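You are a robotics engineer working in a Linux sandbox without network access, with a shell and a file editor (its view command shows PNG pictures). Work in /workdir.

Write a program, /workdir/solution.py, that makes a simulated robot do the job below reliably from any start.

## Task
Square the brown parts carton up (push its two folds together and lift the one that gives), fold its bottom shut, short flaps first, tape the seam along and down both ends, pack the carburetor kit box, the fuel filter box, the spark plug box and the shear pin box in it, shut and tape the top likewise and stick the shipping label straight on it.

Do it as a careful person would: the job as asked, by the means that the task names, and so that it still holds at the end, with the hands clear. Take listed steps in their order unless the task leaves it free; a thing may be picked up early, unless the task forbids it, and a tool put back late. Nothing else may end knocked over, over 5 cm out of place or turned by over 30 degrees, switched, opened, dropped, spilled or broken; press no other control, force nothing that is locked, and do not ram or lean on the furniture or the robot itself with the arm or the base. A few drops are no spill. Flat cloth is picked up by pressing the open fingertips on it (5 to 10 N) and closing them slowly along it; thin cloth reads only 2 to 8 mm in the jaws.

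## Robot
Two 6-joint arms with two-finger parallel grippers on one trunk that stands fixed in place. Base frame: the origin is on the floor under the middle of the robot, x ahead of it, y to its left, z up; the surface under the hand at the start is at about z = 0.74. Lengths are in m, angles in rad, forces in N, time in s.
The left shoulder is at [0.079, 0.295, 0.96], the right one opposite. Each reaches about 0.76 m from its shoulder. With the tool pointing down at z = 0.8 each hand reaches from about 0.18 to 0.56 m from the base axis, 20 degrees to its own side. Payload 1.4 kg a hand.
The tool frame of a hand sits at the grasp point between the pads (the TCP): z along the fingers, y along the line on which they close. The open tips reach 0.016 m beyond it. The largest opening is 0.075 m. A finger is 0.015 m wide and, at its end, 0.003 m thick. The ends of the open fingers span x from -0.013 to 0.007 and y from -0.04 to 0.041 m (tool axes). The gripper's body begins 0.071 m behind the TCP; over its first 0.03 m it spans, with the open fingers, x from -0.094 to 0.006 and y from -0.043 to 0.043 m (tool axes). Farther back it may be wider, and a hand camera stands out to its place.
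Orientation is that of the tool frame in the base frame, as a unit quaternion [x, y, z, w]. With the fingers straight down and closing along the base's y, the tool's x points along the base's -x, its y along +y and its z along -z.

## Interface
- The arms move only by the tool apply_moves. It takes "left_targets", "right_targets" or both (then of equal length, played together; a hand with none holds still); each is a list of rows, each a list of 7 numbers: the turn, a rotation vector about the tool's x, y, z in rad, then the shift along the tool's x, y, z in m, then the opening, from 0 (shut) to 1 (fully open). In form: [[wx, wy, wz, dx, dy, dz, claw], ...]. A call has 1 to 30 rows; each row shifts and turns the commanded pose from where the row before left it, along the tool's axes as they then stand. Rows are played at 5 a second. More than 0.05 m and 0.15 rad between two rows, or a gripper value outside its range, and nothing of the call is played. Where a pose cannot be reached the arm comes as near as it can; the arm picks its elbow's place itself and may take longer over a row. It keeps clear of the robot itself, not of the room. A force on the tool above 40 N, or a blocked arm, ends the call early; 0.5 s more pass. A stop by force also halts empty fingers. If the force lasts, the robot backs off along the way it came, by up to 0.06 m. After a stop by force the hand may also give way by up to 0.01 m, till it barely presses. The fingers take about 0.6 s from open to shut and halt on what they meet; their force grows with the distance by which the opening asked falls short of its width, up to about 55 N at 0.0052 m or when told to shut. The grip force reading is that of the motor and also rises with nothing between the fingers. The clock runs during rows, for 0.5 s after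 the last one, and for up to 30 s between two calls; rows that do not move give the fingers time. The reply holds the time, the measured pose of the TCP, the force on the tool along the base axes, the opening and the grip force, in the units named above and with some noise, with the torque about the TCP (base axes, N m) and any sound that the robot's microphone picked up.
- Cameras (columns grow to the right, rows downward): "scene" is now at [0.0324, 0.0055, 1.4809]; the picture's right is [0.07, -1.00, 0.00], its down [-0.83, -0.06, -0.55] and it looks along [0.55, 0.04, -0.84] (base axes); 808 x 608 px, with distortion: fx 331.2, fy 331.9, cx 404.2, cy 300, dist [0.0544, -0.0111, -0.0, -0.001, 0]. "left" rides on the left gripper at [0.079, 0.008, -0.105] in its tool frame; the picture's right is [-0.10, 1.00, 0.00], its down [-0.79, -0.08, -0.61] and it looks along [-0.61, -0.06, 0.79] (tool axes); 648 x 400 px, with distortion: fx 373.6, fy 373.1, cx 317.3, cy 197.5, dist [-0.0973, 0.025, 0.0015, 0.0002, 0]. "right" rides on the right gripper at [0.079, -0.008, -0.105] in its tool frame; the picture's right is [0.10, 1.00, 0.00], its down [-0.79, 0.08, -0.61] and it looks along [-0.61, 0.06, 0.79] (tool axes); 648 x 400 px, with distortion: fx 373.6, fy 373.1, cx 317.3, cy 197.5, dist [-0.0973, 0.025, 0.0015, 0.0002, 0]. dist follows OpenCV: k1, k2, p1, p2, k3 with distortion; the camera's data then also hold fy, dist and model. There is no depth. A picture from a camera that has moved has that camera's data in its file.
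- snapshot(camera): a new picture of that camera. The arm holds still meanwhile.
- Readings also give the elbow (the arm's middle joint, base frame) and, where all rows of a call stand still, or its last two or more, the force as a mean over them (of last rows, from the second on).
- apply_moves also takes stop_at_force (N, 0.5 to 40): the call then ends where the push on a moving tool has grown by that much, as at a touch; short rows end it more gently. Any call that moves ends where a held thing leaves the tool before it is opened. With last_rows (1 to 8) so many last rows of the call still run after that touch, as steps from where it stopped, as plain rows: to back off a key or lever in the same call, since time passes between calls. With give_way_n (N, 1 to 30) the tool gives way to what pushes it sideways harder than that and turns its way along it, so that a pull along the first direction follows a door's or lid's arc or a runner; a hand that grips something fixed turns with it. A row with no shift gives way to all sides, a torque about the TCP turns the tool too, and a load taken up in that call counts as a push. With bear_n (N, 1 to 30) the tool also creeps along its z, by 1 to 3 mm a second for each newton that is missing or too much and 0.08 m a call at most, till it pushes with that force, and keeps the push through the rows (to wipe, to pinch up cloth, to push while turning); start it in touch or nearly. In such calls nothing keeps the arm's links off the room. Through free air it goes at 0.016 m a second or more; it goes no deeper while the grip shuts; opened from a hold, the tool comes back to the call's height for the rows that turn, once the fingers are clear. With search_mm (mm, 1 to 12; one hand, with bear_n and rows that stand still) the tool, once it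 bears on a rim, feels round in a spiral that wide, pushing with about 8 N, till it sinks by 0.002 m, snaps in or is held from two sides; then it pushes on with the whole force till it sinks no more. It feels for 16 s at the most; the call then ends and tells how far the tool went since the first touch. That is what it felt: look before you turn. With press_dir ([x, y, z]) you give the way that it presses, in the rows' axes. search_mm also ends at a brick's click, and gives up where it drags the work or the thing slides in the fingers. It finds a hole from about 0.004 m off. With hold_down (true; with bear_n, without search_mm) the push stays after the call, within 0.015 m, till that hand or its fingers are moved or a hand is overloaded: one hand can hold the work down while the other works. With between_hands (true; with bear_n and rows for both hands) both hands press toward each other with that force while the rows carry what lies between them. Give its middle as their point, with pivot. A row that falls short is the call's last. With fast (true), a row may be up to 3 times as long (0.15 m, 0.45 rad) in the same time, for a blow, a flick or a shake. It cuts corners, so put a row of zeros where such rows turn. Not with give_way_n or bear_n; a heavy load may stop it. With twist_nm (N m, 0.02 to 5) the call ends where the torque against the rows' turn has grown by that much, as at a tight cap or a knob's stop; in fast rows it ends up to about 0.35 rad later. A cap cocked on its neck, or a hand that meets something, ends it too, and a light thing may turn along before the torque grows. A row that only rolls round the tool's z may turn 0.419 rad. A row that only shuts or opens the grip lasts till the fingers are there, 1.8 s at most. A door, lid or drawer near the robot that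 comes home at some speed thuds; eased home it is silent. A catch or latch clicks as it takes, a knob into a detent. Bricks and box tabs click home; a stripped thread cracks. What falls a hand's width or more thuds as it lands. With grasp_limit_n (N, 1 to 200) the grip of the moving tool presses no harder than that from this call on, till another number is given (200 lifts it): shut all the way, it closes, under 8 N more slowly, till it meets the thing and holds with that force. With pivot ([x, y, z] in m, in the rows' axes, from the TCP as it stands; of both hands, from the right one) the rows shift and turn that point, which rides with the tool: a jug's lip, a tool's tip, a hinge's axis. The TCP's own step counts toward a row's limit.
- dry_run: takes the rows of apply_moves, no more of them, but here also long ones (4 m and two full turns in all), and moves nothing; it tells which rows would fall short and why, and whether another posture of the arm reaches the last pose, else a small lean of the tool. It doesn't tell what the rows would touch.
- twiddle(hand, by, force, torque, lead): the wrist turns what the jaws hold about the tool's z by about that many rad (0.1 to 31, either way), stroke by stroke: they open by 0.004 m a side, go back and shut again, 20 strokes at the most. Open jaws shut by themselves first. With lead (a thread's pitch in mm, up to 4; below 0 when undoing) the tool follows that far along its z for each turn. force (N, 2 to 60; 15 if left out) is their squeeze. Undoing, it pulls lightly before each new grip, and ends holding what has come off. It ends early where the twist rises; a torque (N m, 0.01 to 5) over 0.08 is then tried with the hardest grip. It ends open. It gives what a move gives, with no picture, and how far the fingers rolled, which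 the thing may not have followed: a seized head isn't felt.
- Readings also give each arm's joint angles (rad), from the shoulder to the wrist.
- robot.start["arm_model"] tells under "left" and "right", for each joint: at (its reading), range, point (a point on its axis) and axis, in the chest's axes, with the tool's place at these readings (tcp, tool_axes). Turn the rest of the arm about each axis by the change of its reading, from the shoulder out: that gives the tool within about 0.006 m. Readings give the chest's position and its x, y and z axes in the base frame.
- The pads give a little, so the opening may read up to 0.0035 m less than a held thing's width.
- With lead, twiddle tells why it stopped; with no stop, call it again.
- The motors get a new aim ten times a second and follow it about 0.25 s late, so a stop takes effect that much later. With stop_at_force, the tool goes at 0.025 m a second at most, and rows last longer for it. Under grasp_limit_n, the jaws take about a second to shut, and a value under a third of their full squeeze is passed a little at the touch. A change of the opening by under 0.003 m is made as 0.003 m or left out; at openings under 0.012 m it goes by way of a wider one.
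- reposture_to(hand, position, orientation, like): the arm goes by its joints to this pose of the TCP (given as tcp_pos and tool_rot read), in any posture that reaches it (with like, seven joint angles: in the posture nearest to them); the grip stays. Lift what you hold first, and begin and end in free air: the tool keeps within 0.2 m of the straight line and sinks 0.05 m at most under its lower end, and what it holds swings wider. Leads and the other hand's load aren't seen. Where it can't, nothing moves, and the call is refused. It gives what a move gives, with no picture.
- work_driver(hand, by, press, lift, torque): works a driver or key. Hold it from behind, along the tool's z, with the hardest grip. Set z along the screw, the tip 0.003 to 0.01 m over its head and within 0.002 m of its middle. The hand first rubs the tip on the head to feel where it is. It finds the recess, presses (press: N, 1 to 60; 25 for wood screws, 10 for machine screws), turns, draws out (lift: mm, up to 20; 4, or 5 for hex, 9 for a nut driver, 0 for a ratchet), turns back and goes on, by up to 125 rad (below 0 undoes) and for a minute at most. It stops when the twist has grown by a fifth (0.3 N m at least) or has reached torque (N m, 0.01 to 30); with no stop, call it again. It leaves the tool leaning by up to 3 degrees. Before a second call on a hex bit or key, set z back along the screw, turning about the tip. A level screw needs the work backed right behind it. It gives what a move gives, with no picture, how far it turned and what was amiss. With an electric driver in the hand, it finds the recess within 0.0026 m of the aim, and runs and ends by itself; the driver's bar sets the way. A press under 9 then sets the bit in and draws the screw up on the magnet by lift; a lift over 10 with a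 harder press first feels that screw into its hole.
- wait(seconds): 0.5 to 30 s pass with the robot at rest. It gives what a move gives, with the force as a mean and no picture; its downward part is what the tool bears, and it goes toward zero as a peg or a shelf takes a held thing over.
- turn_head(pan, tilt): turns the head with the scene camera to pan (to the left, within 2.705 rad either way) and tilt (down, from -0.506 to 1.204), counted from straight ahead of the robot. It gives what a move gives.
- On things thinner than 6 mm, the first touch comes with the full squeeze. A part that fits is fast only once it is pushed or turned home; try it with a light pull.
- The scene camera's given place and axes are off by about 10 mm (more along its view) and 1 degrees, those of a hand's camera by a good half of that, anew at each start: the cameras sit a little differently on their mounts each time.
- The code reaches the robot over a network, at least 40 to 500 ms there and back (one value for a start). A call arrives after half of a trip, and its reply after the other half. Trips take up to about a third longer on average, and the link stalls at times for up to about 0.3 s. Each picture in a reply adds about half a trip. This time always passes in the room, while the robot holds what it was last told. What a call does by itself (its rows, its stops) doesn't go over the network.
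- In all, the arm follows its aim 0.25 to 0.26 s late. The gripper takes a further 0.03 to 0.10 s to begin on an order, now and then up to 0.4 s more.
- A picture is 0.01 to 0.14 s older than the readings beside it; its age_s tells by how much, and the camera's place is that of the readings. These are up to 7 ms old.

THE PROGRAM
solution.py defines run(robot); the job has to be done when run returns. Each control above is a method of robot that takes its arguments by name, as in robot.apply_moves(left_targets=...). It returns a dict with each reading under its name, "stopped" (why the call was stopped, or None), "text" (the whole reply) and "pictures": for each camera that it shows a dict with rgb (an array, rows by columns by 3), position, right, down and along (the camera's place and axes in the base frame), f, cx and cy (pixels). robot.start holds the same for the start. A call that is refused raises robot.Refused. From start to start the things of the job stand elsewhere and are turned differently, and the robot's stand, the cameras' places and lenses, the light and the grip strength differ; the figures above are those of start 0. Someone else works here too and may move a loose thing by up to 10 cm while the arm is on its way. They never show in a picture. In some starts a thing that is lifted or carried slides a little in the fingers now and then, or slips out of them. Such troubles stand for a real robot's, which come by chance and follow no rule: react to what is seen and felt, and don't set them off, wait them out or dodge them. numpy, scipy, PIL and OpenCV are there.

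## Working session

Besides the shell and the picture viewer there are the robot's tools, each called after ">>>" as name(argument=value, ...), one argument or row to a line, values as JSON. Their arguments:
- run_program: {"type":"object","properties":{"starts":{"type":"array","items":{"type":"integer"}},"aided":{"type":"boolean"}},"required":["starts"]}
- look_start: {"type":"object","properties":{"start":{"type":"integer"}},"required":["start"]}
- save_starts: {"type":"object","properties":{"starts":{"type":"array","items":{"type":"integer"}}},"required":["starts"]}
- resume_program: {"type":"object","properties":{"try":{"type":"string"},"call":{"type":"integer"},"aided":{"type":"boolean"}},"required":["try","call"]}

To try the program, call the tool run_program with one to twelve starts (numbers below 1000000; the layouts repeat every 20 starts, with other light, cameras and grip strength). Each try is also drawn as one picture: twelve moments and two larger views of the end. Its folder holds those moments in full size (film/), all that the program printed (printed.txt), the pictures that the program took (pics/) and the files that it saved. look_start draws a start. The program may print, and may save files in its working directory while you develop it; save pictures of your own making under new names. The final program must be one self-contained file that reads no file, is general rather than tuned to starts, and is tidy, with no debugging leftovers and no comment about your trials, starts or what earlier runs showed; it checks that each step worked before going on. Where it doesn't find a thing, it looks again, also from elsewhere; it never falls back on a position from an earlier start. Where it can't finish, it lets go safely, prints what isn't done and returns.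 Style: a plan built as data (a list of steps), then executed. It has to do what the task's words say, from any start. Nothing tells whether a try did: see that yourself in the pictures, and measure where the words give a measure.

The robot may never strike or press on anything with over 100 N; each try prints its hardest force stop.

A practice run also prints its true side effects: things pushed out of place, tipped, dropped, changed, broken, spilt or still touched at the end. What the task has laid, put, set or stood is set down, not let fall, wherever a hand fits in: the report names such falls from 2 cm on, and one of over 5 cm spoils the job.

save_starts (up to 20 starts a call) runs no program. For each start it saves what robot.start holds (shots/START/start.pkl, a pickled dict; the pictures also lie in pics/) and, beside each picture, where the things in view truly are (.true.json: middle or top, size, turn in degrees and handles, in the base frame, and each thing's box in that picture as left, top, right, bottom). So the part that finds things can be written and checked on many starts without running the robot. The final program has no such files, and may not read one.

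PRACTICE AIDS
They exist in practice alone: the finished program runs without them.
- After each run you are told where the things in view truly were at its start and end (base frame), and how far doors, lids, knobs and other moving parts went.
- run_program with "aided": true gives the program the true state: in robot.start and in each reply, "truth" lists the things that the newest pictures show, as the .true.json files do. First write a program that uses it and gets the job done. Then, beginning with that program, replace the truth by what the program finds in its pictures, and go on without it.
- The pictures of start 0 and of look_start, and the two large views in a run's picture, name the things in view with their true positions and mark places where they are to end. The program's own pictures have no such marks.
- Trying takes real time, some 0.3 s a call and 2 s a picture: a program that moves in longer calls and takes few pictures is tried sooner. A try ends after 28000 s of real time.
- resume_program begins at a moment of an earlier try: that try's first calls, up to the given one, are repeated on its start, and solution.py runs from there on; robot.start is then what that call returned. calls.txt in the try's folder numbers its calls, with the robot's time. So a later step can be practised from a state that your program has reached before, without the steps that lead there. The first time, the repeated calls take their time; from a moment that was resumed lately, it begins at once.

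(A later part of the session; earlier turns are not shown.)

>>> run_program(
  starts=[124,131,132,133,134,135,136,137,138,139,140,141],
  aided=true,
)

```text
start 124: the program ran to its end; ended at 1428 s after 776 calls; force stops 0; side effects: none; picture: runs/118_start124/film.png
truly, at the start (base frame, m): brown parts carton middle [0.486, 0.032, 0.742], turned -103.0 degrees; carburetor kit box middle [0.486, 0.302, 0.757], turned 117.0 degrees; brown parts carton inside top [0.44, 0.043, 0.818], turned -103.0 degrees; fuel filter box middle [0.503, 0.441, 0.761], turned -79.0 degrees; spark plug box middle [0.37, 0.311, 0.753], turned -159.0 degrees; shear pin box middle [0.416, 0.464, 0.755], turned 71.0 degrees; brown parts carton back bottom flap middle [0.363, -0.092, 0.751], turned to 0.0 degrees (shut 90.0, open 0.0); brown parts carton front bottom flap middle [0.397, 0.053, 0.742], turned to 0.0 degrees (shut 90.0, open 0.0); brown parts carton back wall middle [0.452, -0.113, 0.751], turned to 178.0 degrees (shut 90.0, open 0.0); brown parts carton left bottom flap middle [0.408, 0.082, 0.748], turned to 0.0 degrees (shut 90.0, open 0.0); brown parts carton left wall middle [0.493, 0.062, 0.748], turned to 2.0 degrees (shut 90.0, open 0.0); brown parts carton back top flap middle [0.54, -0.134, 0.751], turned to 0.0 degrees (shut 90.0, open 0.0); brown parts carton front top flap middle [0.575, 0.012, 0.742], turned to 0.0 degrees (shut 90.0, open 0.0); brown parts carton left top flap middle [0.578, 0.042, 0.748], turned to 0.0 degrees (shut 90.0, open 0.0); red tape gun middle [0.424, -0.353, 0.769], turned 1.0 degrees
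truly, at the end (base frame, m): brown parts carton middle [0.437, 0.114, 0.795], turned 8.0 degrees; carburetor kit box middle [0.402, 0.067, 0.764], turned -169.0 degrees; fuel filter box middle [0.406, -0.002, 0.768], turned 9.0 degrees; spark plug box middle [0.502, 0.011, 0.76], turned -174.0 degrees; shear pin box middle [0.497, 0.082, 0.762], turned 8.0 degrees; red tape gun middle [0.415, -0.354, 0.769], turned 1.0 degrees
truly, parts that move: brown parts carton back bottom flap turns from 90 (shut) to 0 (open) degrees: 0 at the start, -83.2 to 90.3 on the way, 90 at the end; brown parts carton front bottom flap turns from 90 (shut) to 0 (open) degrees: 0 at the start, 0 to 90.3 on the way, 90 at the end; brown parts carton back wall turns from 90 (shut) to 0 (open) degrees: 178 at the start, 45 to 178 on the way, 92.2 at the end; brown parts carton left bottom flap turns from 90 (shut) to 0 (open) degrees: 0 at the start, 0 to 150.1 on the way, 89.8 at the end; brown parts carton left wall turns from 90 (shut) to 0 (open) degrees: 2 at the start, 2 to 135 on the way, 87.8 at the end; brown parts carton back top flap turns from 90 (shut) to 0 (open) degrees: 0 at the start, -1.1 to 90.3 on the way, 90.2 at the end; brown parts carton front top flap turns from 90 (shut) to 0 (open) degrees: 0 at the start, -0.1 to 90.3 on the way, 90.3 at the end; brown parts carton left top flap turns from 90 (shut) to 0 (open) degrees: 0 at the start, -70.5 to 135.3 on the way, 89.9 at the end

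start 131: the program ran to its end; ended at 261 s after 129 calls; force stops 0; side effects: none; picture: runs/118_start131/film.png
truly, at the start (base frame, m): brown parts carton middle [0.373, -0.058, 0.742], turned -119.0 degrees; carburetor kit box middle [0.488, 0.278, 0.757], turned 83.0 degrees; brown parts carton inside top [0.332, -0.035, 0.818], turned -119.0 degrees; fuel filter box middle [0.453, 0.157, 0.761], turned -93.0 degrees; spark plug box middle [0.355, 0.337, 0.753], turned -129.0 degrees; shear pin box middle [0.375, 0.135, 0.755], turned 122.0 degrees; shipping label middle [0.595, -0.313, 0.815], turned -100.0 degrees; brown parts carton left wall middle [0.388, -0.032, 0.748], turned to 2.0 degrees (shut 90.0, open 0.0); brown parts carton front bottom flap middle [0.294, -0.014, 0.742], turned to 0.0 degrees (shut 90.0, open 0.0); brown parts carton left bottom flap middle [0.312, 0.011, 0.748], turned to 0.0 degrees (shut 90.0, open 0.0); brown parts carton back wall middle [0.301, -0.189, 0.751], turned to 178.0 degrees (shut 90.0, open 0.0); brown parts carton back bottom flap middle [0.221, -0.145, 0.751], turned to 0.0 degrees (shut 90.0, open 0.0); brown parts carton left top flap middle [0.464, -0.074, 0.748], turned to 0.0 degrees (shut 90.0, open 0.0); brown parts carton front top flap middle [0.453, -0.102, 0.742], turned to 0.0 degrees (shut 90.0, open 0.0); brown parts carton back top flap middle [0.38, -0.233, 0.751], turned to 0.0 degrees (shut 90.0, open 0.0); red tape gun middle [0.379, -0.37, 0.769], turned 2.0 degrees
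truly, at the end (base frame, m): brown parts carton middle [0.373, -0.058, 0.742], turned -119.0 degrees; shear pin box middle [0.3, 0.493, 0.755], turned 136.0 degrees; shipping label middle [0.595, -0.313, 0.815], turned -100.0 degrees; red tape gun middle [0.379, -0.37, 0.769], turned 2.0 degrees; brown parts carton back top flap middle [0.38, -0.233, 0.751], turned to 0.0 degrees (shut 90.0, open 0.0); brown parts carton back wall middle [0.301, -0.189, 0.751], turned to 178.0 degrees (shut 90.0, open 0.0)
truly, parts that move: brown parts carton left wall turns from 90 (shut) to 0 (open) degrees: 2 at the start, 2 to 2 on the way, 2 at the end; brown parts carton front bottom flap turns from 90 (shut) to 0 (open) degrees: 0 at the start, 0 to 0 on the way, 0 at the end; brown parts carton left bottom flap turns from 90 (shut) to 0 (open) degrees: 0 at the start, 0 to 0 on the way, 0 at the end; brown parts carton back wall turns from 90 (shut) to 0 (open) degrees: 178 at the start, 178 to 178 on the way, 178 at the end; brown parts carton back bottom flap turns from 90 (shut) to 0 (open) degrees: 0 at the start, 0 to 0 on the way, 0 at the end; brown parts carton left top flap turns from 90 (shut) to 0 (open) degrees: 0 at the start, 0 to 0 on the way, 0 at the end; brown parts carton front top flap turns from 90 (shut) to 0 (open) degrees: 0 at the start, 0 to 0 on the way, 0 at the end; brown parts carton back top flap turns from 90 (shut) to 0 (open) degrees: 0 at the start, 0 to 0 on the way, 0 at the end

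start 132: the program ran to its end; ended at 1300 s after 815 calls; force stops 0; side effects: none; picture: runs/118_start132/film.png
truly, at the start (base frame, m): brown parts carton middle [0.422, 0.019, 0.742], turned -82.0 degrees; carburetor kit box middle [0.422, 0.247, 0.757], turned -101.0 degrees; brown parts carton inside top [0.375, 0.012, 0.818], turned -82.0 degrees; fuel filter box middle [0.404, 0.355, 0.761], turned 0.0 degrees; spark plug box middle [0.221, 0.347, 0.753], turned -162.0 degrees; shear pin box middle [0.278, 0.185, 0.755], turned 44.0 degrees; shipping label middle [0.392, -0.353, 0.815], turned -91.0 degrees; red tape gun middle [0.346, -0.522, 0.769], turned 6.0 degrees; label feeder middle [0.418, -0.353, 0.777], turned -91.0 degrees; brown parts carton left wall middle [0.418, 0.049, 0.748], turned to 2.0 degrees (shut 90.0, open 0.0); brown parts carton left bottom flap middle [0.331, 0.036, 0.748], turned to 0.0 degrees (shut 90.0, open 0.0); brown parts carton right bottom flap middle [0.36, -0.172, 0.744], turned to -0.0 degrees (shut 90.0, open 0.0); brown parts carton back bottom flap middle [0.352, -0.142, 0.751], turned to 0.0 degrees (shut 90.0, open 0.0); brown parts carton left top flap middle [0.504, 0.061, 0.748], turned to 0.0 degrees (shut 90.0, open 0.0); brown parts carton front bottom flap middle [0.331, 0.006, 0.742], turned to 0.0 degrees (shut 90.0, open 0.0); brown parts carton right wall middle [0.447, -0.16, 0.744], turned to 2.0 degrees (shut 90.0, open 0.0)
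truly, at the end (base frame, m): brown parts carton middle [0.428, 0.115, 0.795], turned 9.0 degrees; carburetor kit box middle [0.382, 0.071, 0.764], turned -170.0 degrees; fuel filter box middle [0.403, -0.005, 0.768], turned 9.0 degrees; spark plug box middle [0.495, 0.014, 0.76], turned -169.0 degrees; shear pin box middle [0.484, 0.085, 0.762], turned 11.0 degrees; shipping label middle [0.436, 0.073, 0.85], turned -80.0 degrees; red tape gun middle [0.34, -0.519, 0.769], turned 8.0 degrees; label feeder middle [0.418, -0.353, 0.777], turned -91.0 degrees
truly, parts that move: brown parts carton left wall turns from 90 (shut) to 0 (open) degrees: 2 at the start, 2 to 135 on the way, 87.4 at the end; brown parts carton left bottom flap turns from 90 (shut) to 0 (open) degrees: 0 at the start, 0 to 150.8 on the way, 89.8 at the end; brown parts carton right bottom flap turns from 90 (shut) to 0 (open) degrees: -0 at the start, -0 to 146.7 on the way, 89.7 at the end; brown parts carton back bottom flap turns from 90 (shut) to 0 (open) degrees: 0 at the start, -77.7 to 90.3 on the way, 90 at the end; brown parts carton left top flap turns from 90 (shut) to 0 (open) degrees: 0 at the start, -76.4 to 135.3 on the way, 89.9 at the end; brown parts carton front bottom flap turns from 90 (shut) to 0 (open) degrees: 0 at the start, 0 to 90.3 on the way, 90 at the end; brown parts carton right wall turns from 90 (shut) to 0 (open) degrees: 2 at the start, 2 to 135 on the way, 87.4 at the end; brown parts carton back wall turns from 90 (shut) to 0 (open) degrees: 178 at the start, 45 to 178 on the way, 92.6 at the end

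start 133: the program ran to its end; ended at 168 s after 93 calls; force stops 0; side effects: none; picture: runs/118_start133/film.png
truly, at the start (base frame, m): brown parts carton middle [0.38, 0.065, 0.742], turned -90.0 degrees; carburetor kit box middle [0.384, 0.374, 0.757], turned -177.0 degrees; brown parts carton inside top [0.333, 0.065, 0.818], turned -90.0 degrees; fuel filter box middle [0.339, 0.259, 0.761], turned -61.0 degrees; spark plug box middle [0.286, 0.465, 0.753], turned 158.0 degrees; shear pin box middle [0.547, 0.32, 0.755], turned -17.0 degrees; shipping label middle [0.55, -0.255, 0.815], turned -90.0 degrees; brown parts carton front bottom flap middle [0.289, 0.065, 0.742], turned to 0.0 degrees (shut 90.0, open 0.0); brown parts carton left bottom flap middle [0.293, 0.095, 0.748], turned to 0.0 degrees (shut 90.0, open 0.0); brown parts carton back bottom flap middle [0.289, -0.085, 0.751], turned to 0.0 degrees (shut 90.0, open 0.0); brown parts carton left wall middle [0.38, 0.095, 0.748], turned to 2.0 degrees (shut 90.0, open 0.0); brown parts carton back wall middle [0.38, -0.085, 0.751], turned to 178.0 degrees (shut 90.0, open 0.0); brown parts carton left top flap middle [0.467, 0.095, 0.748], turned to 0.0 degrees (shut 90.0, open 0.0); brown parts carton front top flap middle [0.471, 0.065, 0.742], turned to 0.0 degrees (shut 90.0, open 0.0); brown parts carton back top flap middle [0.471, -0.085, 0.751], turned to 0.0 degrees (shut 90.0, open 0.0); label feeder middle [0.576, -0.255, 0.777], turned -90.0 degrees
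truly, at the end (base frame, m): brown parts carton middle [0.38, 0.065, 0.742], turned -90.0 degrees; carburetor kit box middle [0.384, 0.374, 0.757], turned -177.0 degrees; fuel filter box middle [0.487, 0.466, 0.761], turned -45.0 degrees; shear pin box middle [0.547, 0.32, 0.755], turned -17.0 degrees; shipping label middle [0.55, -0.255, 0.815], turned -90.0 degrees; red tape gun middle [0.389, -0.391, 0.769], turned 2.0 degrees
truly, parts that move: brown parts carton front bottom flap turns from 90 (shut) to 0 (open) degrees: 0 at the start, 0 to 0 on the way, 0 at the end; brown parts carton left bottom flap turns from 90 (shut) to 0 (open) degrees: 0 at the start, 0 to 0 on the way, 0 at the end; brown parts carton back bottom flap turns from 90 (shut) to 0 (open) degrees: 0 at the start, 0 to 0 on the way, 0 at the end; brown parts carton left wall turns from 90 (shut) to 0 (open) degrees: 2 at the start, 2 to 2 on the way, 2 at the end; brown parts carton back wall turns from 90 (shut) to 0 (open) degrees: 178 at the start, 178 to 178 on the way, 178 at the end; brown parts carton left top flap turns from 90 (shut) to 0 (open) degrees: 0 at the start, 0 to 0 on the way, 0 at the end; brown parts carton front top flap turns from 90 (shut) to 0 (open) degrees: 0 at the start, 0 to 0 on the way, 0 at the end; brown parts carton back top flap turns from 90 (shut) to 0 (open) degrees: 0 at the start, 0 to 0 on the way, 0 at the end

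start 134: the program ran to its end; ended at 202 s after 137 calls; force stops 0; side effects: none; picture: runs/118_start134/film.png
truly, at the start (base frame, m): brown parts carton middle [0.248, 0.019, 0.742], turned -87.0 degrees; carburetor kit box middle [0.417, 0.276, 0.757], turned -2.0 degrees; brown parts carton inside top [0.201, 0.016, 0.818], turned -87.0 degrees; fuel filter box middle [0.386, 0.189, 0.761], turned 143.0 degrees; spark plug box middle [0.242, 0.265, 0.753], turned -20.0 degrees; shear pin box middle [0.244, 0.393, 0.755], turned -167.0 degrees; shipping label middle [0.518, -0.277, 0.815], turned -79.0 degrees; brown parts carton back wall middle [0.257, -0.131, 0.751], turned to 178.0 degrees (shut 90.0, open 0.0); brown parts carton back top flap middle [0.348, -0.125, 0.751], turned to 0.0 degrees (shut 90.0, open 0.0); brown parts carton left wall middle [0.246, 0.049, 0.748], turned to 2.0 degrees (shut 90.0, open 0.0); brown parts carton back bottom flap middle [0.166, -0.136, 0.751], turned to 0.0 degrees (shut 90.0, open 0.0); brown parts carton front top flap middle [0.339, 0.024, 0.742], turned to 0.0 degrees (shut 90.0, open 0.0); brown parts carton left top flap middle [0.333, 0.054, 0.748], turned to 0.0 degrees (shut 90.0, open 0.0); brown parts carton left bottom flap middle [0.159, 0.044, 0.748], turned to 0.0 degrees (shut 90.0, open 0.0); label feeder middle [0.543, -0.272, 0.777], turned -79.0 degrees; carton leaflet middle [0.656, 0.142, 0.873], turned -93.0 degrees
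truly, at the end (base frame, m): brown parts carton middle [0.248, 0.019, 0.742], turned -87.0 degrees; carburetor kit box middle [0.41, 0.322, 0.757], turned 0.0 degrees; fuel filter box middle [0.508, 0.497, 0.761], turned 136.0 degrees; shipping label middle [0.518, -0.277, 0.815], turned -79.0 degrees; red tape gun middle [0.339, -0.441, 0.769], turned 2.0 degrees
truly, parts that move: brown parts carton back wall turns from 90 (shut) to 0 (open) degrees: 178 at the start, 178 to 178 on the way, 178 at the end; brown parts carton back top flap turns from 90 (shut) to 0 (open) degrees: 0 at the start, 0 to 0 on the way, 0 at the end; brown parts carton left wall turns from 90 (shut) to 0 (open) degrees: 2 at the start, 2 to 2 on the way, 2 at the end; brown parts carton back bottom flap turns from 90 (shut) to 0 (open) degrees: 0 at the start, 0 to 0 on the way, 0 at the end; brown parts carton front top flap turns from 90 (shut) to 0 (open) degrees: 0 at the start, 0 to 0 on the way, 0 at the end; brown parts carton left top flap turns from 90 (shut) to 0 (open) degrees: 0 at the start, 0 to 0 on the way, 0 at the end; brown parts carton left bottom flap turns from 90 (shut) to 0 (open) degrees: 0 at the start, 0 to 0 on the way, 0 at the end; brown parts carton front bottom flap turns from 90 (shut) to 0 (open) degrees: 0 at the start, 0 to 0 on the way, 0 at the end

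start 135: the program ran to its end; ended at 229 s after 137 calls; force stops 0; side effects: none; picture: runs/118_start135/film.png
truly, at the start (base frame, m): brown parts carton middle [0.458, 0.03, 0.742], turned -116.0 degrees; carburetor kit box middle [0.443, 0.468, 0.757], turned -20.0 degrees; brown parts carton inside top [0.416, 0.051, 0.818], turned -116.0 degrees; fuel filter box middle [0.617, 0.147, 0.761], turned 27.0 degrees; spark plug box middle [0.519, 0.317, 0.753], turned 148.0 degrees; shear pin box middle [0.373, 0.285, 0.755], turned 50.0 degrees; shipping label middle [0.598, -0.238, 0.815], turned -91.0 degrees; red tape gun middle [0.437, -0.426, 0.769], turned -19.0 degrees; brown parts carton left bottom flap middle [0.393, 0.096, 0.748], turned to 0.0 degrees (shut 90.0, open 0.0); brown parts carton front bottom flap middle [0.377, 0.071, 0.742], turned to 0.0 degrees (shut 90.0, open 0.0); brown parts carton left wall middle [0.472, 0.057, 0.748], turned to 2.0 degrees (shut 90.0, open 0.0); brown parts carton back bottom flap middle [0.31, -0.063, 0.751], turned to 0.0 degrees (shut 90.0, open 0.0); brown parts carton right top flap middle [0.456, -0.17, 0.744], turned to -0.0 degrees (shut 90.0, open 0.0); brown parts carton right wall middle [0.378, -0.131, 0.744], turned to 2.0 degrees (shut 90.0, open 0.0); brown parts carton left top flap middle [0.55, 0.018, 0.748], turned to 0.0 degrees (shut 90.0, open 0.0); brown parts carton back top flap middle [0.473, -0.145, 0.751], turned to 0.0 degrees (shut 90.0, open 0.0)
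truly, at the end (base frame, m): fuel filter box middle [0.314, 0.514, 0.761], turned -21.0 degrees; shipping label middle [0.598, -0.238, 0.815], turned -91.0 degrees; red tape gun middle [0.437, -0.426, 0.769], turned -19.0 degrees
truly, parts that move: brown parts carton left bottom flap turns from 90 (shut) to 0 (open) degrees: 0 at the start, 0 to 0 on the way, 0 at the end; brown parts carton front bottom flap turns from 90 (shut) to 0 (open) degrees: 0 at the start, 0 to 0 on the way, 0 at the end; brown parts carton left wall turns from 90 (shut) to 0 (open) degrees: 2 at the start, 2 to 2 on the way, 2 at the end; brown parts carton back bottom flap turns from 90 (shut) to 0 (open) degrees: 0 at the start, 0 to 0 on the way, 0 at the end; brown parts carton right top flap turns from 90 (shut) to 0 (open) degrees: -0 at the start, -0 to -0 on the way, -0 at the end; brown parts carton right wall turns from 90 (shut) to 0 (open) degrees: 2 at the start, 2 to 2 on the way, 2 at the end; brown parts carton left top flap turns from 90 (shut) to 0 (open) degrees: 0 at the start, 0 to 0 on the way, 0 at the end; brown parts carton back top flap turns from 90 (shut) to 0 (open) degrees: 0 at the start, 0 to 0 on the way, 0 at the end

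start 136: the program ran to its end; ended at 199 s after 115 calls; force stops 0; side effects: none; picture: runs/118_start136/film.png
truly, at the start (base frame, m): brown parts carton middle [0.33, 0.015, 0.742], turned -90.0 degrees; carburetor kit box middle [0.411, 0.402, 0.757], turned -75.0 degrees; brown parts carton inside top [0.283, 0.015, 0.818], turned -90.0 degrees; fuel filter box middle [0.4, 0.277, 0.761], turned -153.0 degrees; spark plug box middle [0.368, 0.169, 0.753], turned 2.0 degrees; shear pin box middle [0.245, 0.395, 0.755], turned 153.0 degrees; shipping label middle [0.5, -0.305, 0.815], turned -90.0 degrees; brown parts carton back bottom flap middle [0.239, -0.135, 0.751], turned to 0.0 degrees (shut 90.0, open 0.0); brown parts carton front bottom flap middle [0.239, 0.015, 0.742], turned to 0.0 degrees (shut 90.0, open 0.0); brown parts carton left bottom flap middle [0.243, 0.045, 0.748], turned to 0.0 degrees (shut 90.0, open 0.0); brown parts carton back wall middle [0.33, -0.135, 0.751], turned to 178.0 degrees (shut 90.0, open 0.0); brown parts carton left wall middle [0.33, 0.045, 0.748], turned to 2.0 degrees (shut 90.0, open 0.0); brown parts carton back top flap middle [0.421, -0.135, 0.751], turned to 0.0 degrees (shut 90.0, open 0.0); brown parts carton front top flap middle [0.421, 0.015, 0.742], turned to 0.0 degrees (shut 90.0, open 0.0); brown parts carton left top flap middle [0.417, 0.045, 0.748], turned to 0.0 degrees (shut 90.0, open 0.0); label feeder middle [0.526, -0.305, 0.777], turned -90.0 degrees
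truly, at the end (base frame, m): brown parts carton middle [0.33, 0.015, 0.742], turned -90.0 degrees; carburetor kit box middle [0.411, 0.402, 0.757], turned -75.0 degrees; fuel filter box middle [0.302, 0.282, 0.761], turned 180.0 degrees; spark plug box middle [0.577, 0.384, 0.753], turned 0.0 degrees; shipping label middle [0.5, -0.305, 0.815], turned -90.0 degrees; red tape gun middle [0.339, -0.441, 0.769], turned 2.0 degrees; label feeder middle [0.526, -0.305, 0.777], turned -90.0 degrees
truly, parts that move: brown parts carton back bottom flap turns from 90 (shut) to 0 (open) degrees: 0 at the start, 0 to 0 on the way, 0 at the end; brown parts carton front bottom flap turns from 90 (shut) to 0 (open) degrees: 0 at the start, 0 to 0 on the way, 0 at the end; brown parts carton left bottom flap turns from 90 (shut) to 0 (open) degrees: 0 at the start, 0 to 0 on the way, 0 at the end; brown parts carton back wall turns from 90 (shut) to 0 (open) degrees: 178 at the start, 178 to 178 on the way, 178 at the end; brown parts carton left wall turns from 90 (shut) to 0 (open) degrees: 2 at the start, 2 to 2 on the way, 2 at the end; brown parts carton back top flap turns from 90 (shut) to 0 (open) degrees: 0 at the start, 0 to 0 on the way, 0 at the end; brown parts carton front top flap turns from 90 (shut) to 0 (open) degrees: 0 at the start, 0 to 0 on the way, 0 at the end; brown parts carton left top flap turns from 90 (shut) to 0 (open) degrees: 0 at the start, 0 to 0 on the way, 0 at the end

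start 137: the program ran to its end; ended at 168 s after 115 calls; force stops 0; side effects: none; picture: runs/118_start137/film.png
truly, at the start (base frame, m): brown parts carton middle [0.295, 0.029, 0.742], turned -66.0 degrees; carburetor kit box middle [0.51, 0.436, 0.757], turned -66.0 degrees; brown parts carton inside top [0.252, 0.01, 0.818], turned -66.0 degrees; fuel filter box middle [0.42, 0.282, 0.761], turned 158.0 degrees; spark plug box middle [0.259, 0.451, 0.753], turned -143.0 degrees; shear pin box middle [0.262, 0.249, 0.755], turned 65.0 degrees; shipping label middle [0.501, -0.236, 0.815], turned -96.0 degrees; brown parts carton front bottom flap middle [0.212, -0.009, 0.742], turned to 0.0 degrees (shut 90.0, open 0.0); brown parts carton left bottom flap middle [0.203, 0.02, 0.748], turned to 0.0 degrees (shut 90.0, open 0.0); brown parts carton left wall middle [0.282, 0.056, 0.748], turned to 2.0 degrees (shut 90.0, open 0.0); brown parts carton back bottom flap middle [0.273, -0.145, 0.751], turned to 0.0 degrees (shut 90.0, open 0.0); brown parts carton back wall middle [0.357, -0.108, 0.751], turned to 178.0 degrees (shut 90.0, open 0.0); brown parts carton left top flap middle [0.362, 0.093, 0.748], turned to 0.0 degrees (shut 90.0, open 0.0); brown parts carton front top flap middle [0.378, 0.067, 0.742], turned to 0.0 degrees (shut 90.0, open 0.0); brown parts carton back top flap middle [0.44, -0.07, 0.751], turned to 0.0 degrees (shut 90.0, open 0.0); label feeder middle [0.527, -0.238, 0.777], turned -96.0 degrees
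truly, at the end (base frame, m): carburetor kit box middle [0.51, 0.436, 0.757], turned -66.0 degrees; fuel filter box middle [0.414, 0.321, 0.761], turned 179.0 degrees; spark plug box middle [0.259, 0.451, 0.753], turned -143.0 degrees; shear pin box middle [0.387, 0.421, 0.755], turned -21.0 degrees; shipping label middle [0.501, -0.236, 0.815], turned -96.0 degrees; red tape gun middle [0.374, -0.437, 0.769], turned -22.0 degrees
truly, parts that move: brown parts carton front bottom flap turns from 90 (shut) to 0 (open) degrees: 0 at the start, 0 to 0 on the way, 0 at the end; brown parts carton left bottom flap turns from 90 (shut) to 0 (open) degrees: 0 at the start, 0 to 0 on the way, 0 at the end; brown parts carton left wall turns from 90 (shut) to 0 (open) degrees: 2 at the start, 2 to 2 on the way, 2 at the end; brown parts carton back bottom flap turns from 90 (shut) to 0 (open) degrees: 0 at the start, 0 to 0 on the way, 0 at the end; brown parts carton back wall turns from 90 (shut) to 0 (open) degrees: 178 at the start, 178 to 178 on the way, 178 at the end; brown parts carton left top flap turns from 90 (shut) to 0 (open) degrees: 0 at the start, 0 to 0 on the way, 0 at the end; brown parts carton front top flap turns from 90 (shut) to 0 (open) degrees: 0 at the start, 0 to 0 on the way, 0 at the end; brown parts carton back top flap turns from 90 (shut) to 0 (open) degrees: 0 at the start, 0 to 0 on the way, 0 at the end

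start 138: the program ran to its end; ended at 1293 s after 814 calls; force stops 0; side effects: none; picture: runs/118_start138/film.png
truly, at the start (base frame, m): brown parts carton middle [0.42, 0.105, 0.742], turned -67.0 degrees; carburetor kit box middle [0.447, 0.335, 0.757], turned -79.0 degrees; brown parts carton inside top [0.376, 0.086, 0.818], turned -67.0 degrees; fuel filter box middle [0.6, 0.307, 0.761], turned 14.0 degrees; spark plug box middle [0.323, 0.305, 0.753], turned -12.0 degrees; shear pin box middle [0.336, 0.403, 0.755], turned -5.0 degrees; shipping label middle [0.698, -0.182, 0.815], turned -110.0 degrees; brown parts carton front bottom flap middle [0.336, 0.069, 0.742], turned to 0.0 degrees (shut 90.0, open 0.0); brown parts carton left bottom flap middle [0.327, 0.098, 0.748], turned to 0.0 degrees (shut 90.0, open 0.0); brown parts carton back bottom flap middle [0.394, -0.069, 0.751], turned to 0.0 degrees (shut 90.0, open 0.0); brown parts carton left wall middle [0.408, 0.132, 0.748], turned to 2.0 degrees (shut 90.0, open 0.0); brown parts carton back wall middle [0.478, -0.033, 0.751], turned to 178.0 degrees (shut 90.0, open 0.0); brown parts carton left top flap middle [0.489, 0.166, 0.748], turned to 0.0 degrees (shut 90.0, open 0.0); brown parts carton front top flap middle [0.504, 0.14, 0.742], turned to 0.0 degrees (shut 90.0, open 0.0); brown parts carton back top flap middle [0.562, 0.002, 0.751], turned to 0.0 degrees (shut 90.0, open 0.0)
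truly, at the end (base frame, m): brown parts carton middle [0.434, 0.115, 0.795], turned 9.0 degrees; carburetor kit box middle [0.405, 0.066, 0.764], turned 10.0 degrees; fuel filter box middle [0.415, -0.003, 0.768], turned 9.0 degrees; spark plug box middle [0.502, 0.012, 0.76], turned 10.0 degrees; shear pin box middle [0.494, 0.08, 0.762], turned 10.0 degrees; red tape gun middle [0.436, -0.351, 0.769], turned -23.0 degrees
truly, parts that move: brown parts carton front bottom flap turns from 90 (shut) to 0 (open) degrees: 0 at the start, 0 to 90.3 on the way, 90 at the end; brown parts carton left bottom flap turns from 90 (shut) to 0 (open) degrees: 0 at the start, 0 to 151.1 on the way, 89.9 at the end; brown parts carton back bottom flap turns from 90 (shut) to 0 (open) degrees: 0 at the start, -62.2 to 90.3 on the way, 90 at the end; brown parts carton left wall turns from 90 (shut) to 0 (open) degrees: 2 at the start, 2 to 135 on the way, 87.5 at the end; brown parts carton back wall turns from 90 (shut) to 0 (open) degrees: 178 at the start, 45 to 178 on the way, 92.5 at the end; brown parts carton left top flap turns from 90 (shut) to 0 (open) degrees: 0 at the start, -76.9 to 135.2 on the way, 89.9 at the end; brown parts carton front top flap turns from 90 (shut) to 0 (open) degrees: 0 at the start, 0 to 90.3 on the way, 90.2 at the end; brown parts carton back top flap turns from 90 (shut) to 0 (open) degrees: 0 at the start, -1.2 to 90.3 on the way, 90.2 at the end

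start 139: the program ran to its end; ended at 226 s after 115 calls; force stops 0; side effects: none; picture: runs/118_start139/film.png
truly, at the start (base frame, m): brown parts carton middle [0.365, 0.019, 0.742], turned -112.0 degrees; carburetor kit box middle [0.542, 0.295, 0.757], turned -149.0 degrees; brown parts carton inside top [0.322, 0.036, 0.818], turned -112.0 degrees; fuel filter box middle [0.574, 0.125, 0.761], turned 122.0 degrees; spark plug box middle [0.4, 0.248, 0.753], turned 15.0 degrees; shear pin box middle [0.31, 0.384, 0.755], turned -123.0 degrees; shipping label middle [0.589, -0.34, 0.815], turned -80.0 degrees; brown parts carton back bottom flap middle [0.225, -0.086, 0.751], turned to 0.0 degrees (shut 90.0, open 0.0); brown parts carton front bottom flap middle [0.281, 0.053, 0.742], turned to 0.0 degrees (shut 90.0, open 0.0); brown parts carton back wall middle [0.309, -0.121, 0.751], turned to 178.0 degrees (shut 90.0, open 0.0); brown parts carton left bottom flap middle [0.295, 0.079, 0.748], turned to 0.0 degrees (shut 90.0, open 0.0); brown parts carton left wall middle [0.377, 0.046, 0.748], turned to 2.0 degrees (shut 90.0, open 0.0); brown parts carton back top flap middle [0.394, -0.155, 0.751], turned to 0.0 degrees (shut 90.0, open 0.0); brown parts carton front top flap middle [0.45, -0.016, 0.742], turned to 0.0 degrees (shut 90.0, open 0.0); brown parts carton left top flap middle [0.458, 0.014, 0.748], turned to 0.0 degrees (shut 90.0, open 0.0)
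truly, at the end (base frame, m): brown parts carton middle [0.365, 0.019, 0.742], turned -112.0 degrees; fuel filter box middle [0.394, 0.271, 0.761], turned 179.0 degrees; shipping label middle [0.589, -0.34, 0.815], turned -80.0 degrees; red tape gun middle [0.365, -0.438, 0.769], turned 2.0 degrees
truly, parts that move: brown parts carton back bottom flap turns from 90 (shut) to 0 (open) degrees: 0 at the start, 0 to 0 on the way, 0 at the end; brown parts carton front bottom flap turns from 90 (shut) to 0 (open) degrees: 0 at the start, 0 to 0 on the way, 0 at the end; brown parts carton back wall turns from 90 (shut) to 0 (open) degrees: 178 at the start, 178 to 178 on the way, 178 at the end; brown parts carton left bottom flap turns from 90 (shut) to 0 (open) degrees: 0 at the start, 0 to 0 on the way, 0 at the end; brown parts carton left wall turns from 90 (shut) to 0 (open) degrees: 2 at the start, 2 to 2 on the way, 2 at the end; brown parts carton back top flap turns from 90 (shut) to 0 (open) degrees: 0 at the start, 0 to 0 on the way, 0 at the end; brown parts carton front top flap turns from 90 (shut) to 0 (open) degrees: 0 at the start, 0 to 0 on the way, 0 at the end; brown parts carton left top flap turns from 90 (shut) to 0 (open) degrees: 0 at the start, 0 to 0 on the way, 0 at the end

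start 140: the program ran to its end; ended at 1300 s after 827 calls; force stops 0; side effects: none; picture: runs/118_start140/film.png
truly, at the start (base frame, m): brown parts carton middle [0.413, 0.027, 0.742], turned -75.0 degrees; carburetor kit box middle [0.301, 0.264, 0.757], turned 61.0 degrees; brown parts carton inside top [0.368, 0.015, 0.818], turned -75.0 degrees; fuel filter box middle [0.413, 0.206, 0.761], turned 171.0 degrees; spark plug box middle [0.573, 0.145, 0.753], turned 87.0 degrees; shear pin box middle [0.355, 0.4, 0.755], turned 145.0 degrees; shipping label middle [0.621, -0.263, 0.815], turned -75.0 degrees; brown parts carton front bottom flap middle [0.325, 0.003, 0.742], turned to 0.0 degrees (shut 90.0, open 0.0); brown parts carton left bottom flap middle [0.321, 0.033, 0.748], turned to 0.0 degrees (shut 90.0, open 0.0); brown parts carton back bottom flap middle [0.364, -0.142, 0.751], turned to 0.0 degrees (shut 90.0, open 0.0); brown parts carton left wall middle [0.406, 0.056, 0.748], turned to 2.0 degrees (shut 90.0, open 0.0); brown parts carton back wall middle [0.452, -0.118, 0.751], turned to 178.0 degrees (shut 90.0, open 0.0); brown parts carton left top flap middle [0.49, 0.079, 0.748], turned to 0.0 degrees (shut 90.0, open 0.0); brown parts carton front top flap middle [0.502, 0.05, 0.742], turned to 0.0 degrees (shut 90.0, open 0.0); brown parts carton back top flap middle [0.541, -0.094, 0.751], turned to 0.0 degrees (shut 90.0, open 0.0); red tape gun middle [0.379, -0.373, 0.769], turned -5.0 degrees
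truly, at the end (base frame, m): brown parts carton middle [0.43, 0.117, 0.795], turned 9.0 degrees; carburetor kit box middle [0.402, 0.07, 0.764], turned 11.0 degrees; fuel filter box middle [0.412, 0.001, 0.768], turned -171.0 degrees; spark plug box middle [0.501, 0.018, 0.76], turned 12.0 degrees; shear pin box middle [0.49, 0.084, 0.762], turned -170.0 degrees; red tape gun middle [0.372, -0.373, 0.769], turned -5.0 degrees
truly, parts that move: brown parts carton front bottom flap turns from 90 (shut) to 0 (open) degrees: 0 at the start, 0 to 90.4 on the way, 90 at the end; brown parts carton left bottom flap turns from 90 (shut) to 0 (open) degrees: 0 at the start, 0 to 153.4 on the way, 89.9 at the end; brown parts carton back bottom flap turns from 90 (shut) to 0 (open) degrees: 0 at the start, -57.3 to 90.4 on the way, 90 at the end; brown parts carton left wall turns from 90 (shut) to 0 (open) degrees: 2 at the start, 2 to 135 on the way, 87.4 at the end; brown parts carton back wall turns from 90 (shut) to 0 (open) degrees: 178 at the start, 45 to 178 on the way, 92.6 at the end; brown parts carton left top flap turns from 90 (shut) to 0 (open) degrees: 0 at the start, -77.4 to 135.2 on the way, 90 at the end; brown parts carton front top flap turns from 90 (shut) to 0 (open) degrees: 0 at the start, 0 to 90.3 on the way, 90.3 at the end; brown parts carton back top flap turns from 90 (shut) to 0 (open) degrees: 0 at the start, -1.1 to 90.3 on the way, 90.2 at the end

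start 141: the program ran to its end; ended at 1284 s after 817 calls; force stops 0; side effects: none; picture: runs/118_start141/film.png
truly, at the start (base frame, m): brown parts carton middle [0.48, 0.015, 0.742], turned -90.0 degrees; carburetor kit box middle [0.596, 0.358, 0.757], turned -162.0 degrees; brown parts carton inside top [0.433, 0.015, 0.818], turned -90.0 degrees; fuel filter box middle [0.438, 0.406, 0.761], turned -26.0 degrees; spark plug box middle [0.59, 0.214, 0.753], turned -137.0 degrees; shear pin box middle [0.374, 0.302, 0.755], turned -178.0 degrees; shipping label middle [0.65, -0.305, 0.815], turned -90.0 degrees; brown parts carton back bottom flap middle [0.389, -0.135, 0.751], turned to 0.0 degrees (shut 90.0, open 0.0); brown parts carton front bottom flap middle [0.389, 0.015, 0.742], turned to 0.0 degrees (shut 90.0, open 0.0); brown parts carton left bottom flap middle [0.393, 0.045, 0.748], turned to 0.0 degrees (shut 90.0, open 0.0); brown parts carton right bottom flap middle [0.393, -0.165, 0.744], turned to -0.0 degrees (shut 90.0, open 0.0); brown parts carton back wall middle [0.48, -0.135, 0.751], turned to 178.0 degrees (shut 90.0, open 0.0); brown parts carton left wall middle [0.48, 0.045, 0.748], turned to 2.0 degrees (shut 90.0, open 0.0); brown parts carton back top flap middle [0.571, -0.135, 0.751], turned to 0.0 degrees (shut 90.0, open 0.0); brown parts carton front top flap middle [0.571, 0.015, 0.742], turned to 0.0 degrees (shut 90.0, open 0.0); brown parts carton left top flap middle [0.567, 0.045, 0.748], turned to 0.0 degrees (shut 90.0, open 0.0)
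truly, at the end (base frame, m): brown parts carton middle [0.428, 0.12, 0.795], turned 8.0 degrees; carburetor kit box middle [0.396, 0.073, 0.764], turned -169.0 degrees; fuel filter box middle [0.397, 0.006, 0.768], turned 10.0 degrees; spark plug box middle [0.497, 0.019, 0.76], turned -173.0 degrees; shear pin box middle [0.486, 0.087, 0.762], turned -173.0 degrees; red tape gun middle [0.486, -0.439, 0.769], turned 2.0 degrees
truly, parts that move: brown parts carton back bottom flap turns from 90 (shut) to 0 (open) degrees: 0 at the start, -69.7 to 90.3 on the way, 90 at the end; brown parts carton front bottom flap turns from 90 (shut) to 0 (open) degrees: 0 at the start, 0 to 90.3 on the way, 90 at the end; brown parts carton left bottom flap turns from 90 (shut) to 0 (open) degrees: 0 at the start, -0.1 to 149.7 on the way, 89.8 at the end; brown parts carton right bottom flap turns from 90 (shut) to 0 (open) degrees: -0 at the start, -0 to 146.7 on the way, 89.7 at the end; brown parts carton back wall turns from 90 (shut) to 0 (open) degrees: 178 at the start, 45 to 178 on the way, 92.5 at the end; brown parts carton left wall turns from 90 (shut) to 0 (open) degrees: 2 at the start, 2 to 135 on the way, 87.5 at the end; brown parts carton back top flap turns from 90 (shut) to 0 (open) degrees: 0 at the start, -1.2 to 90.3 on the way, 90.2 at the end; brown parts carton front top flap turns from 90 (shut) to 0 (open) degrees: 0 at the start, -1 to 90.3 on the way, 90.3 at the end
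```

```bash
cd /workdir; dev/st 118; grep -A1 "FAIL\|TROUBLE" runs/118_start13[1-9]/log.txt | head -80
```

```text
118_start124 #449 20 'the spark plug box is not where it was') @doubt:1329<see_box:2387<grip_box:2407<pack:2560
    END done t 1428 real 2007
118_start131 #71 1 'the carburetor kit box is not where it was') @doubt:1329<see_box:2387<grip_box:2407<move_box:2497<clear_wo
    FAIL 2 NameError("name 'ease' is not defined") @drag_flat:1468<place_flat:1500<raise_flap:1527<run:153
    END FAIL 2 NameError("name 'ease' is not defined") t 261 real 385
118_start132 END done t 1300 real 1850
118_start133 FAIL 2 NameError("name 'ease' is not defined") @drag_flat:1468<place_flat:1500<raise_flap:1527<run:153
    END FAIL 2 NameError("name 'ease' is not defined") t 168 real 266
118_start134 FAIL 2 NameError("name 'ease' is not defined") @drag_flat:1468<place_flat:1500<raise_flap:1527<run:153
    END FAIL 2 NameError("name 'ease' is not defined") t 202 real 326
118_start135 FAIL 2 NameError("name 'ease' is not defined") @drag_flat:1468<place_flat:1500<raise_flap:1527<run:153
    END FAIL 2 NameError("name 'ease' is not defined") t 229 real 371
118_start136 FAIL 2 NameError("name 'ease' is not defined") @drag_flat:1468<place_flat:1500<raise_flap:1527<run:153
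    END FAIL 2 NameError("name 'ease' is not defined") t 198 real 320
118_start137 FAIL 2 NameError("name 'ease' is not defined") @drag_flat:1468<place_flat:1500<raise_flap:1527<run:153
    END FAIL 2 NameError("name 'ease' is not defined") t 168 real 300
118_start138 END done t 1293 real 1857
118_start139 FAIL 2 NameError("name 'ease' is not defined") @drag_flat:1468<place_flat:1500<raise_flap:1527<run:153
    END FAIL 2 NameError("name 'ease' is not defined") t 226 real 345
118_start140 END done t 1300 real 1819
118_start141 #409 18 'the carburetor kit box is not where it was') @doubt:1329<see_box:2387<grip_box:2405<move_box:2497<pack:255
    END done t 1284 real 1793
runs/118_start131/log.txt:TROUBLE 1 Trouble('the carburetor kit box is not where it was')
runs/118_start131/log.txt-  @ doubt:1329 < see_box:2387 < grip_box:2407 < move_box:2497 < clear_work_area:2510
--
runs/118_start131/log.txt:FAIL 2 NameError("name 'ease' is not defined")
runs/118_start131/log.txt-  @ drag_flat:1468 < place_flat:1500 < raise_flap:1527 < carry_out:2863 < run:153
--
runs/118_start131/log.txt:END FAIL 2 NameError("name 'ease' is not defined") t 261 real 385
--
runs/118_start133/log.txt:FAIL 2 NameError("name 'ease' is not defined")
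runs/118_start133/log.txt-  @ drag_flat:1468 < place_flat:1500 < raise_flap:1527 < carry_out:2863 < run:153
--
runs/118_start133/log.txt:END FAIL 2 NameError("name 'ease' is not defined") t 168 real 266
--
runs/118_start134/log.txt:FAIL 2 NameError("name 'ease' is not defined")
runs/118_start134/log.txt-  @ drag_flat:1468 < place_flat:1500 < raise_flap:1527 < carry_out:2863 < run:153
--
runs/118_start134/log.txt:END FAIL 2 NameError("name 'ease' is not defined") t 202 real 326
--
runs/118_start135/log.txt:FAIL 2 NameError("name 'ease' is not defined")
runs/118_start135/log.txt-  @ drag_flat:1468 < place_flat:1500 < raise_flap:1527 < carry_out:2863 < run:153
--
runs/118_start135/log.txt:END FAIL 2 NameError("name 'ease' is not defined") t 229 real 371
--
runs/118_start136/log.txt:FAIL 2 NameError("name 'ease' is not defined")
runs/118_start136/log.txt-  @ drag_flat:1468 < place_flat:1500 < raise_flap:1527 < carry_out:2863 < run:153
--
runs/118_start136/log.txt:END FAIL 2 NameError("name 'ease' is not defined") t 198 real 320
--
runs/118_start137/log.txt:FAIL 2 NameError("name 'ease' is not defined")
runs/118_start137/log.txt-  @ drag_flat:1468 < place_flat:1500 < raise_flap:1527 < carry_out:2863 < run:153
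--
runs/118_start137/log.txt:END FAIL 2 NameError("name 'ease' is not defined") t 168 real 300
--
runs/118_start139/log.txt:FAIL 2 NameError("name 'ease' is not defined")
runs/118_start139/log.txt-  @ drag_flat:1468 < place_flat:1500 < raise_flap:1527 < carry_out:2863 < run:153
--
runs/118_start139/log.txt:END FAIL 2 NameError("name 'ease' is not defined") t 226 real 345
```

```bash
cd /workdir; diff -r keep/src_117 src
```

```text
diff -r keep/src_117/50_things.py src/50_things.py
13,14c13,14
< def table_colour(view, leeway):
<     """The colour of the table in a picture: that of the pixels there which are about grey for this camera."""
---
> def table_pixels(view, leeway, blocks=()):
>     """The colours that a picture shows on the table beside these blocks, and that are about grey for its camera."""
18,20c18,20
<     colours = (view.rgb[v[seen], u[seen]][~hidden(view)[v[seen], u[seen]]] + 1.) / view.cast
<     colours = colours[np.ptp(colours, axis=1) < leeway * colours.max(1)]
<     return view.cast * (np.median(colours, axis=0) if len(colours) > 20 else 115)
---
>     colours = view.rgb[v[seen], u[seen]][~hidden(view, blocks)[v[seen], u[seen]]] + 1.
>     neutral = colours / view.cast
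>     return colours[np.ptp(neutral, axis=1) < leeway * neutral.max(1)]
23c23,28
< def colour_cast(views):
---
> def table_colour(view):
>     colours = table_pixels(view, .2)
>     return np.median(colours, axis=0) if len(colours) > 20 else view.cast * 115
> 
> 
> def colour_cast(views, blocks=()):
25c30,31
<     return np.median([colour / colour.mean() for colour in (table_colour(view, .3) for view in views)], axis=0)
---
>     colours = np.concatenate([table_pixels(view, .3, blocks) for view in views])
>     return np.median(colours / colours.mean(1, keepdims=True), axis=0)
32c38
<         view.hsv = cv2.cvtColor(smooth / table_colour(view, .2).astype(np.float32), cv2.COLOR_RGB2HSV)
---
>         view.hsv = cv2.cvtColor(smooth / table_colour(view).astype(np.float32), cv2.COLOR_RGB2HSV)
diff -r keep/src_117/60_job.py src/60_job.py
27c27
<         self.doubted = NOTHING      # where a thing seemed to have been moved; found there again, it was not
---
>         self.doubted = NOTHING      # where a thing last seemed to have been moved from
79c79,84
<         if changed > 350 and size(thing.place - self.doubted) > .005:
---
>         if changed > 350:
>             self.doubt(thing)
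> 
>     def doubt(self, thing):
>         """A thing seems to have been moved. If it was just found again where it seemed so before, it was not."""
>         if size(thing.place - self.doubted) > .005:
81c86
<             raise Trouble(f'the {thing.name} has been moved')
---
>             raise Trouble(f'the {thing.name} is not where it was')
133c138,140
<     body.casts = {side: colour_cast([view for view in views if view.side == side]) for side in body.casts}
---
>     for view in views:
>         view.place, view.axes = view.pose(body.errors[view.side])
>     body.casts[0] = colour_cast([view for view in views if not view.side])
135a143,145
>     things = [block.grown(.01) for block in job.blocks()[:-1]]
>     for arm in body.arms:
>         body.casts[arm.side] = colour_cast([view for view in views if view.side == arm.side], things)
138c148
<     job.table = find_table(view, [block.grown(.01) for block in job.blocks()[:-1]])
---
>     job.table = find_table(view, things)
diff -r keep/src_117/66_tape.py src/66_tape.py
39c39
< def see_gun(body, gun):
---
> def see_gun(job):
40a41
>     body, gun = job.body, job.gun
46,47c47,49
<         raise Trouble('the tape gun is not where it was')
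<     gun.place, gun.bearing = seen.place, seen.bearing
---
>         job.doubt(gun)
>     else:
>         gun.place, gun.bearing = seen.place, seen.bearing
63c65
<     see_gun(body, gun)
---
>     see_gun(job)
diff -r keep/src_117/68_turn.py src/68_turn.py
52,53c52,60
<     carry(job, height, 16, [(at_height(carton.place + (place - carton.place) * share, height + .018 * (share < 1)),
<                              carton.bearing + (bearing - carton.bearing) * share, 16) for share in (0, .5, .99, 1)])
---
>     path = [(at_height(carton.place + (place - carton.place) * share, height + .018 * (share < 1)),
>              carton.bearing + (bearing - carton.bearing) * share) for share in (0, .5, .99, 1)]
> 
>     def ease(pitch):
>         return min(.35, *(arm.comfort(palm(arm, at_height(spot, height), turned, pitch, .04))
>                           for arm in job.body.arms for spot, turned in path))
> 
>     pitch = max((16, 8, 0), key=ease)
>     carry(job, height, pitch, [(*pose, pitch) for pose in path])
diff -r keep/src_117/70_pack.py src/70_pack.py
83c83
< def see_box(body, box, find, trust):
---
> def see_box(job, box, find, trust):
85c85
<     body.wait(.5)
---
>     job.body.wait(.5)
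87c87
<     fit = find(seen, body.look(body.left))
---
>     fit = find(seen, job.body.look(job.body.left))
91,93c91,94
<         raise Trouble(f'the {box.name} is not where it was')
<     box.place = box.place + shift - lengthwise * (shift @ lengthwise) * (1 - trust)
<     box.bearing += turn * trust
---
>         job.doubt(box)
>     else:
>         box.place = box.place + shift - lengthwise * (shift @ lengthwise) * (1 - trust)
>         box.bearing += turn * trust
108c109
<     see_box(body, box, Box.find, trust)
---
>     see_box(job, box, Box.find, trust)
110c111
<     see_box(body, box, Box.refine, trust / 2)
---
>     see_box(job, box, Box.refine, trust / 2)
```

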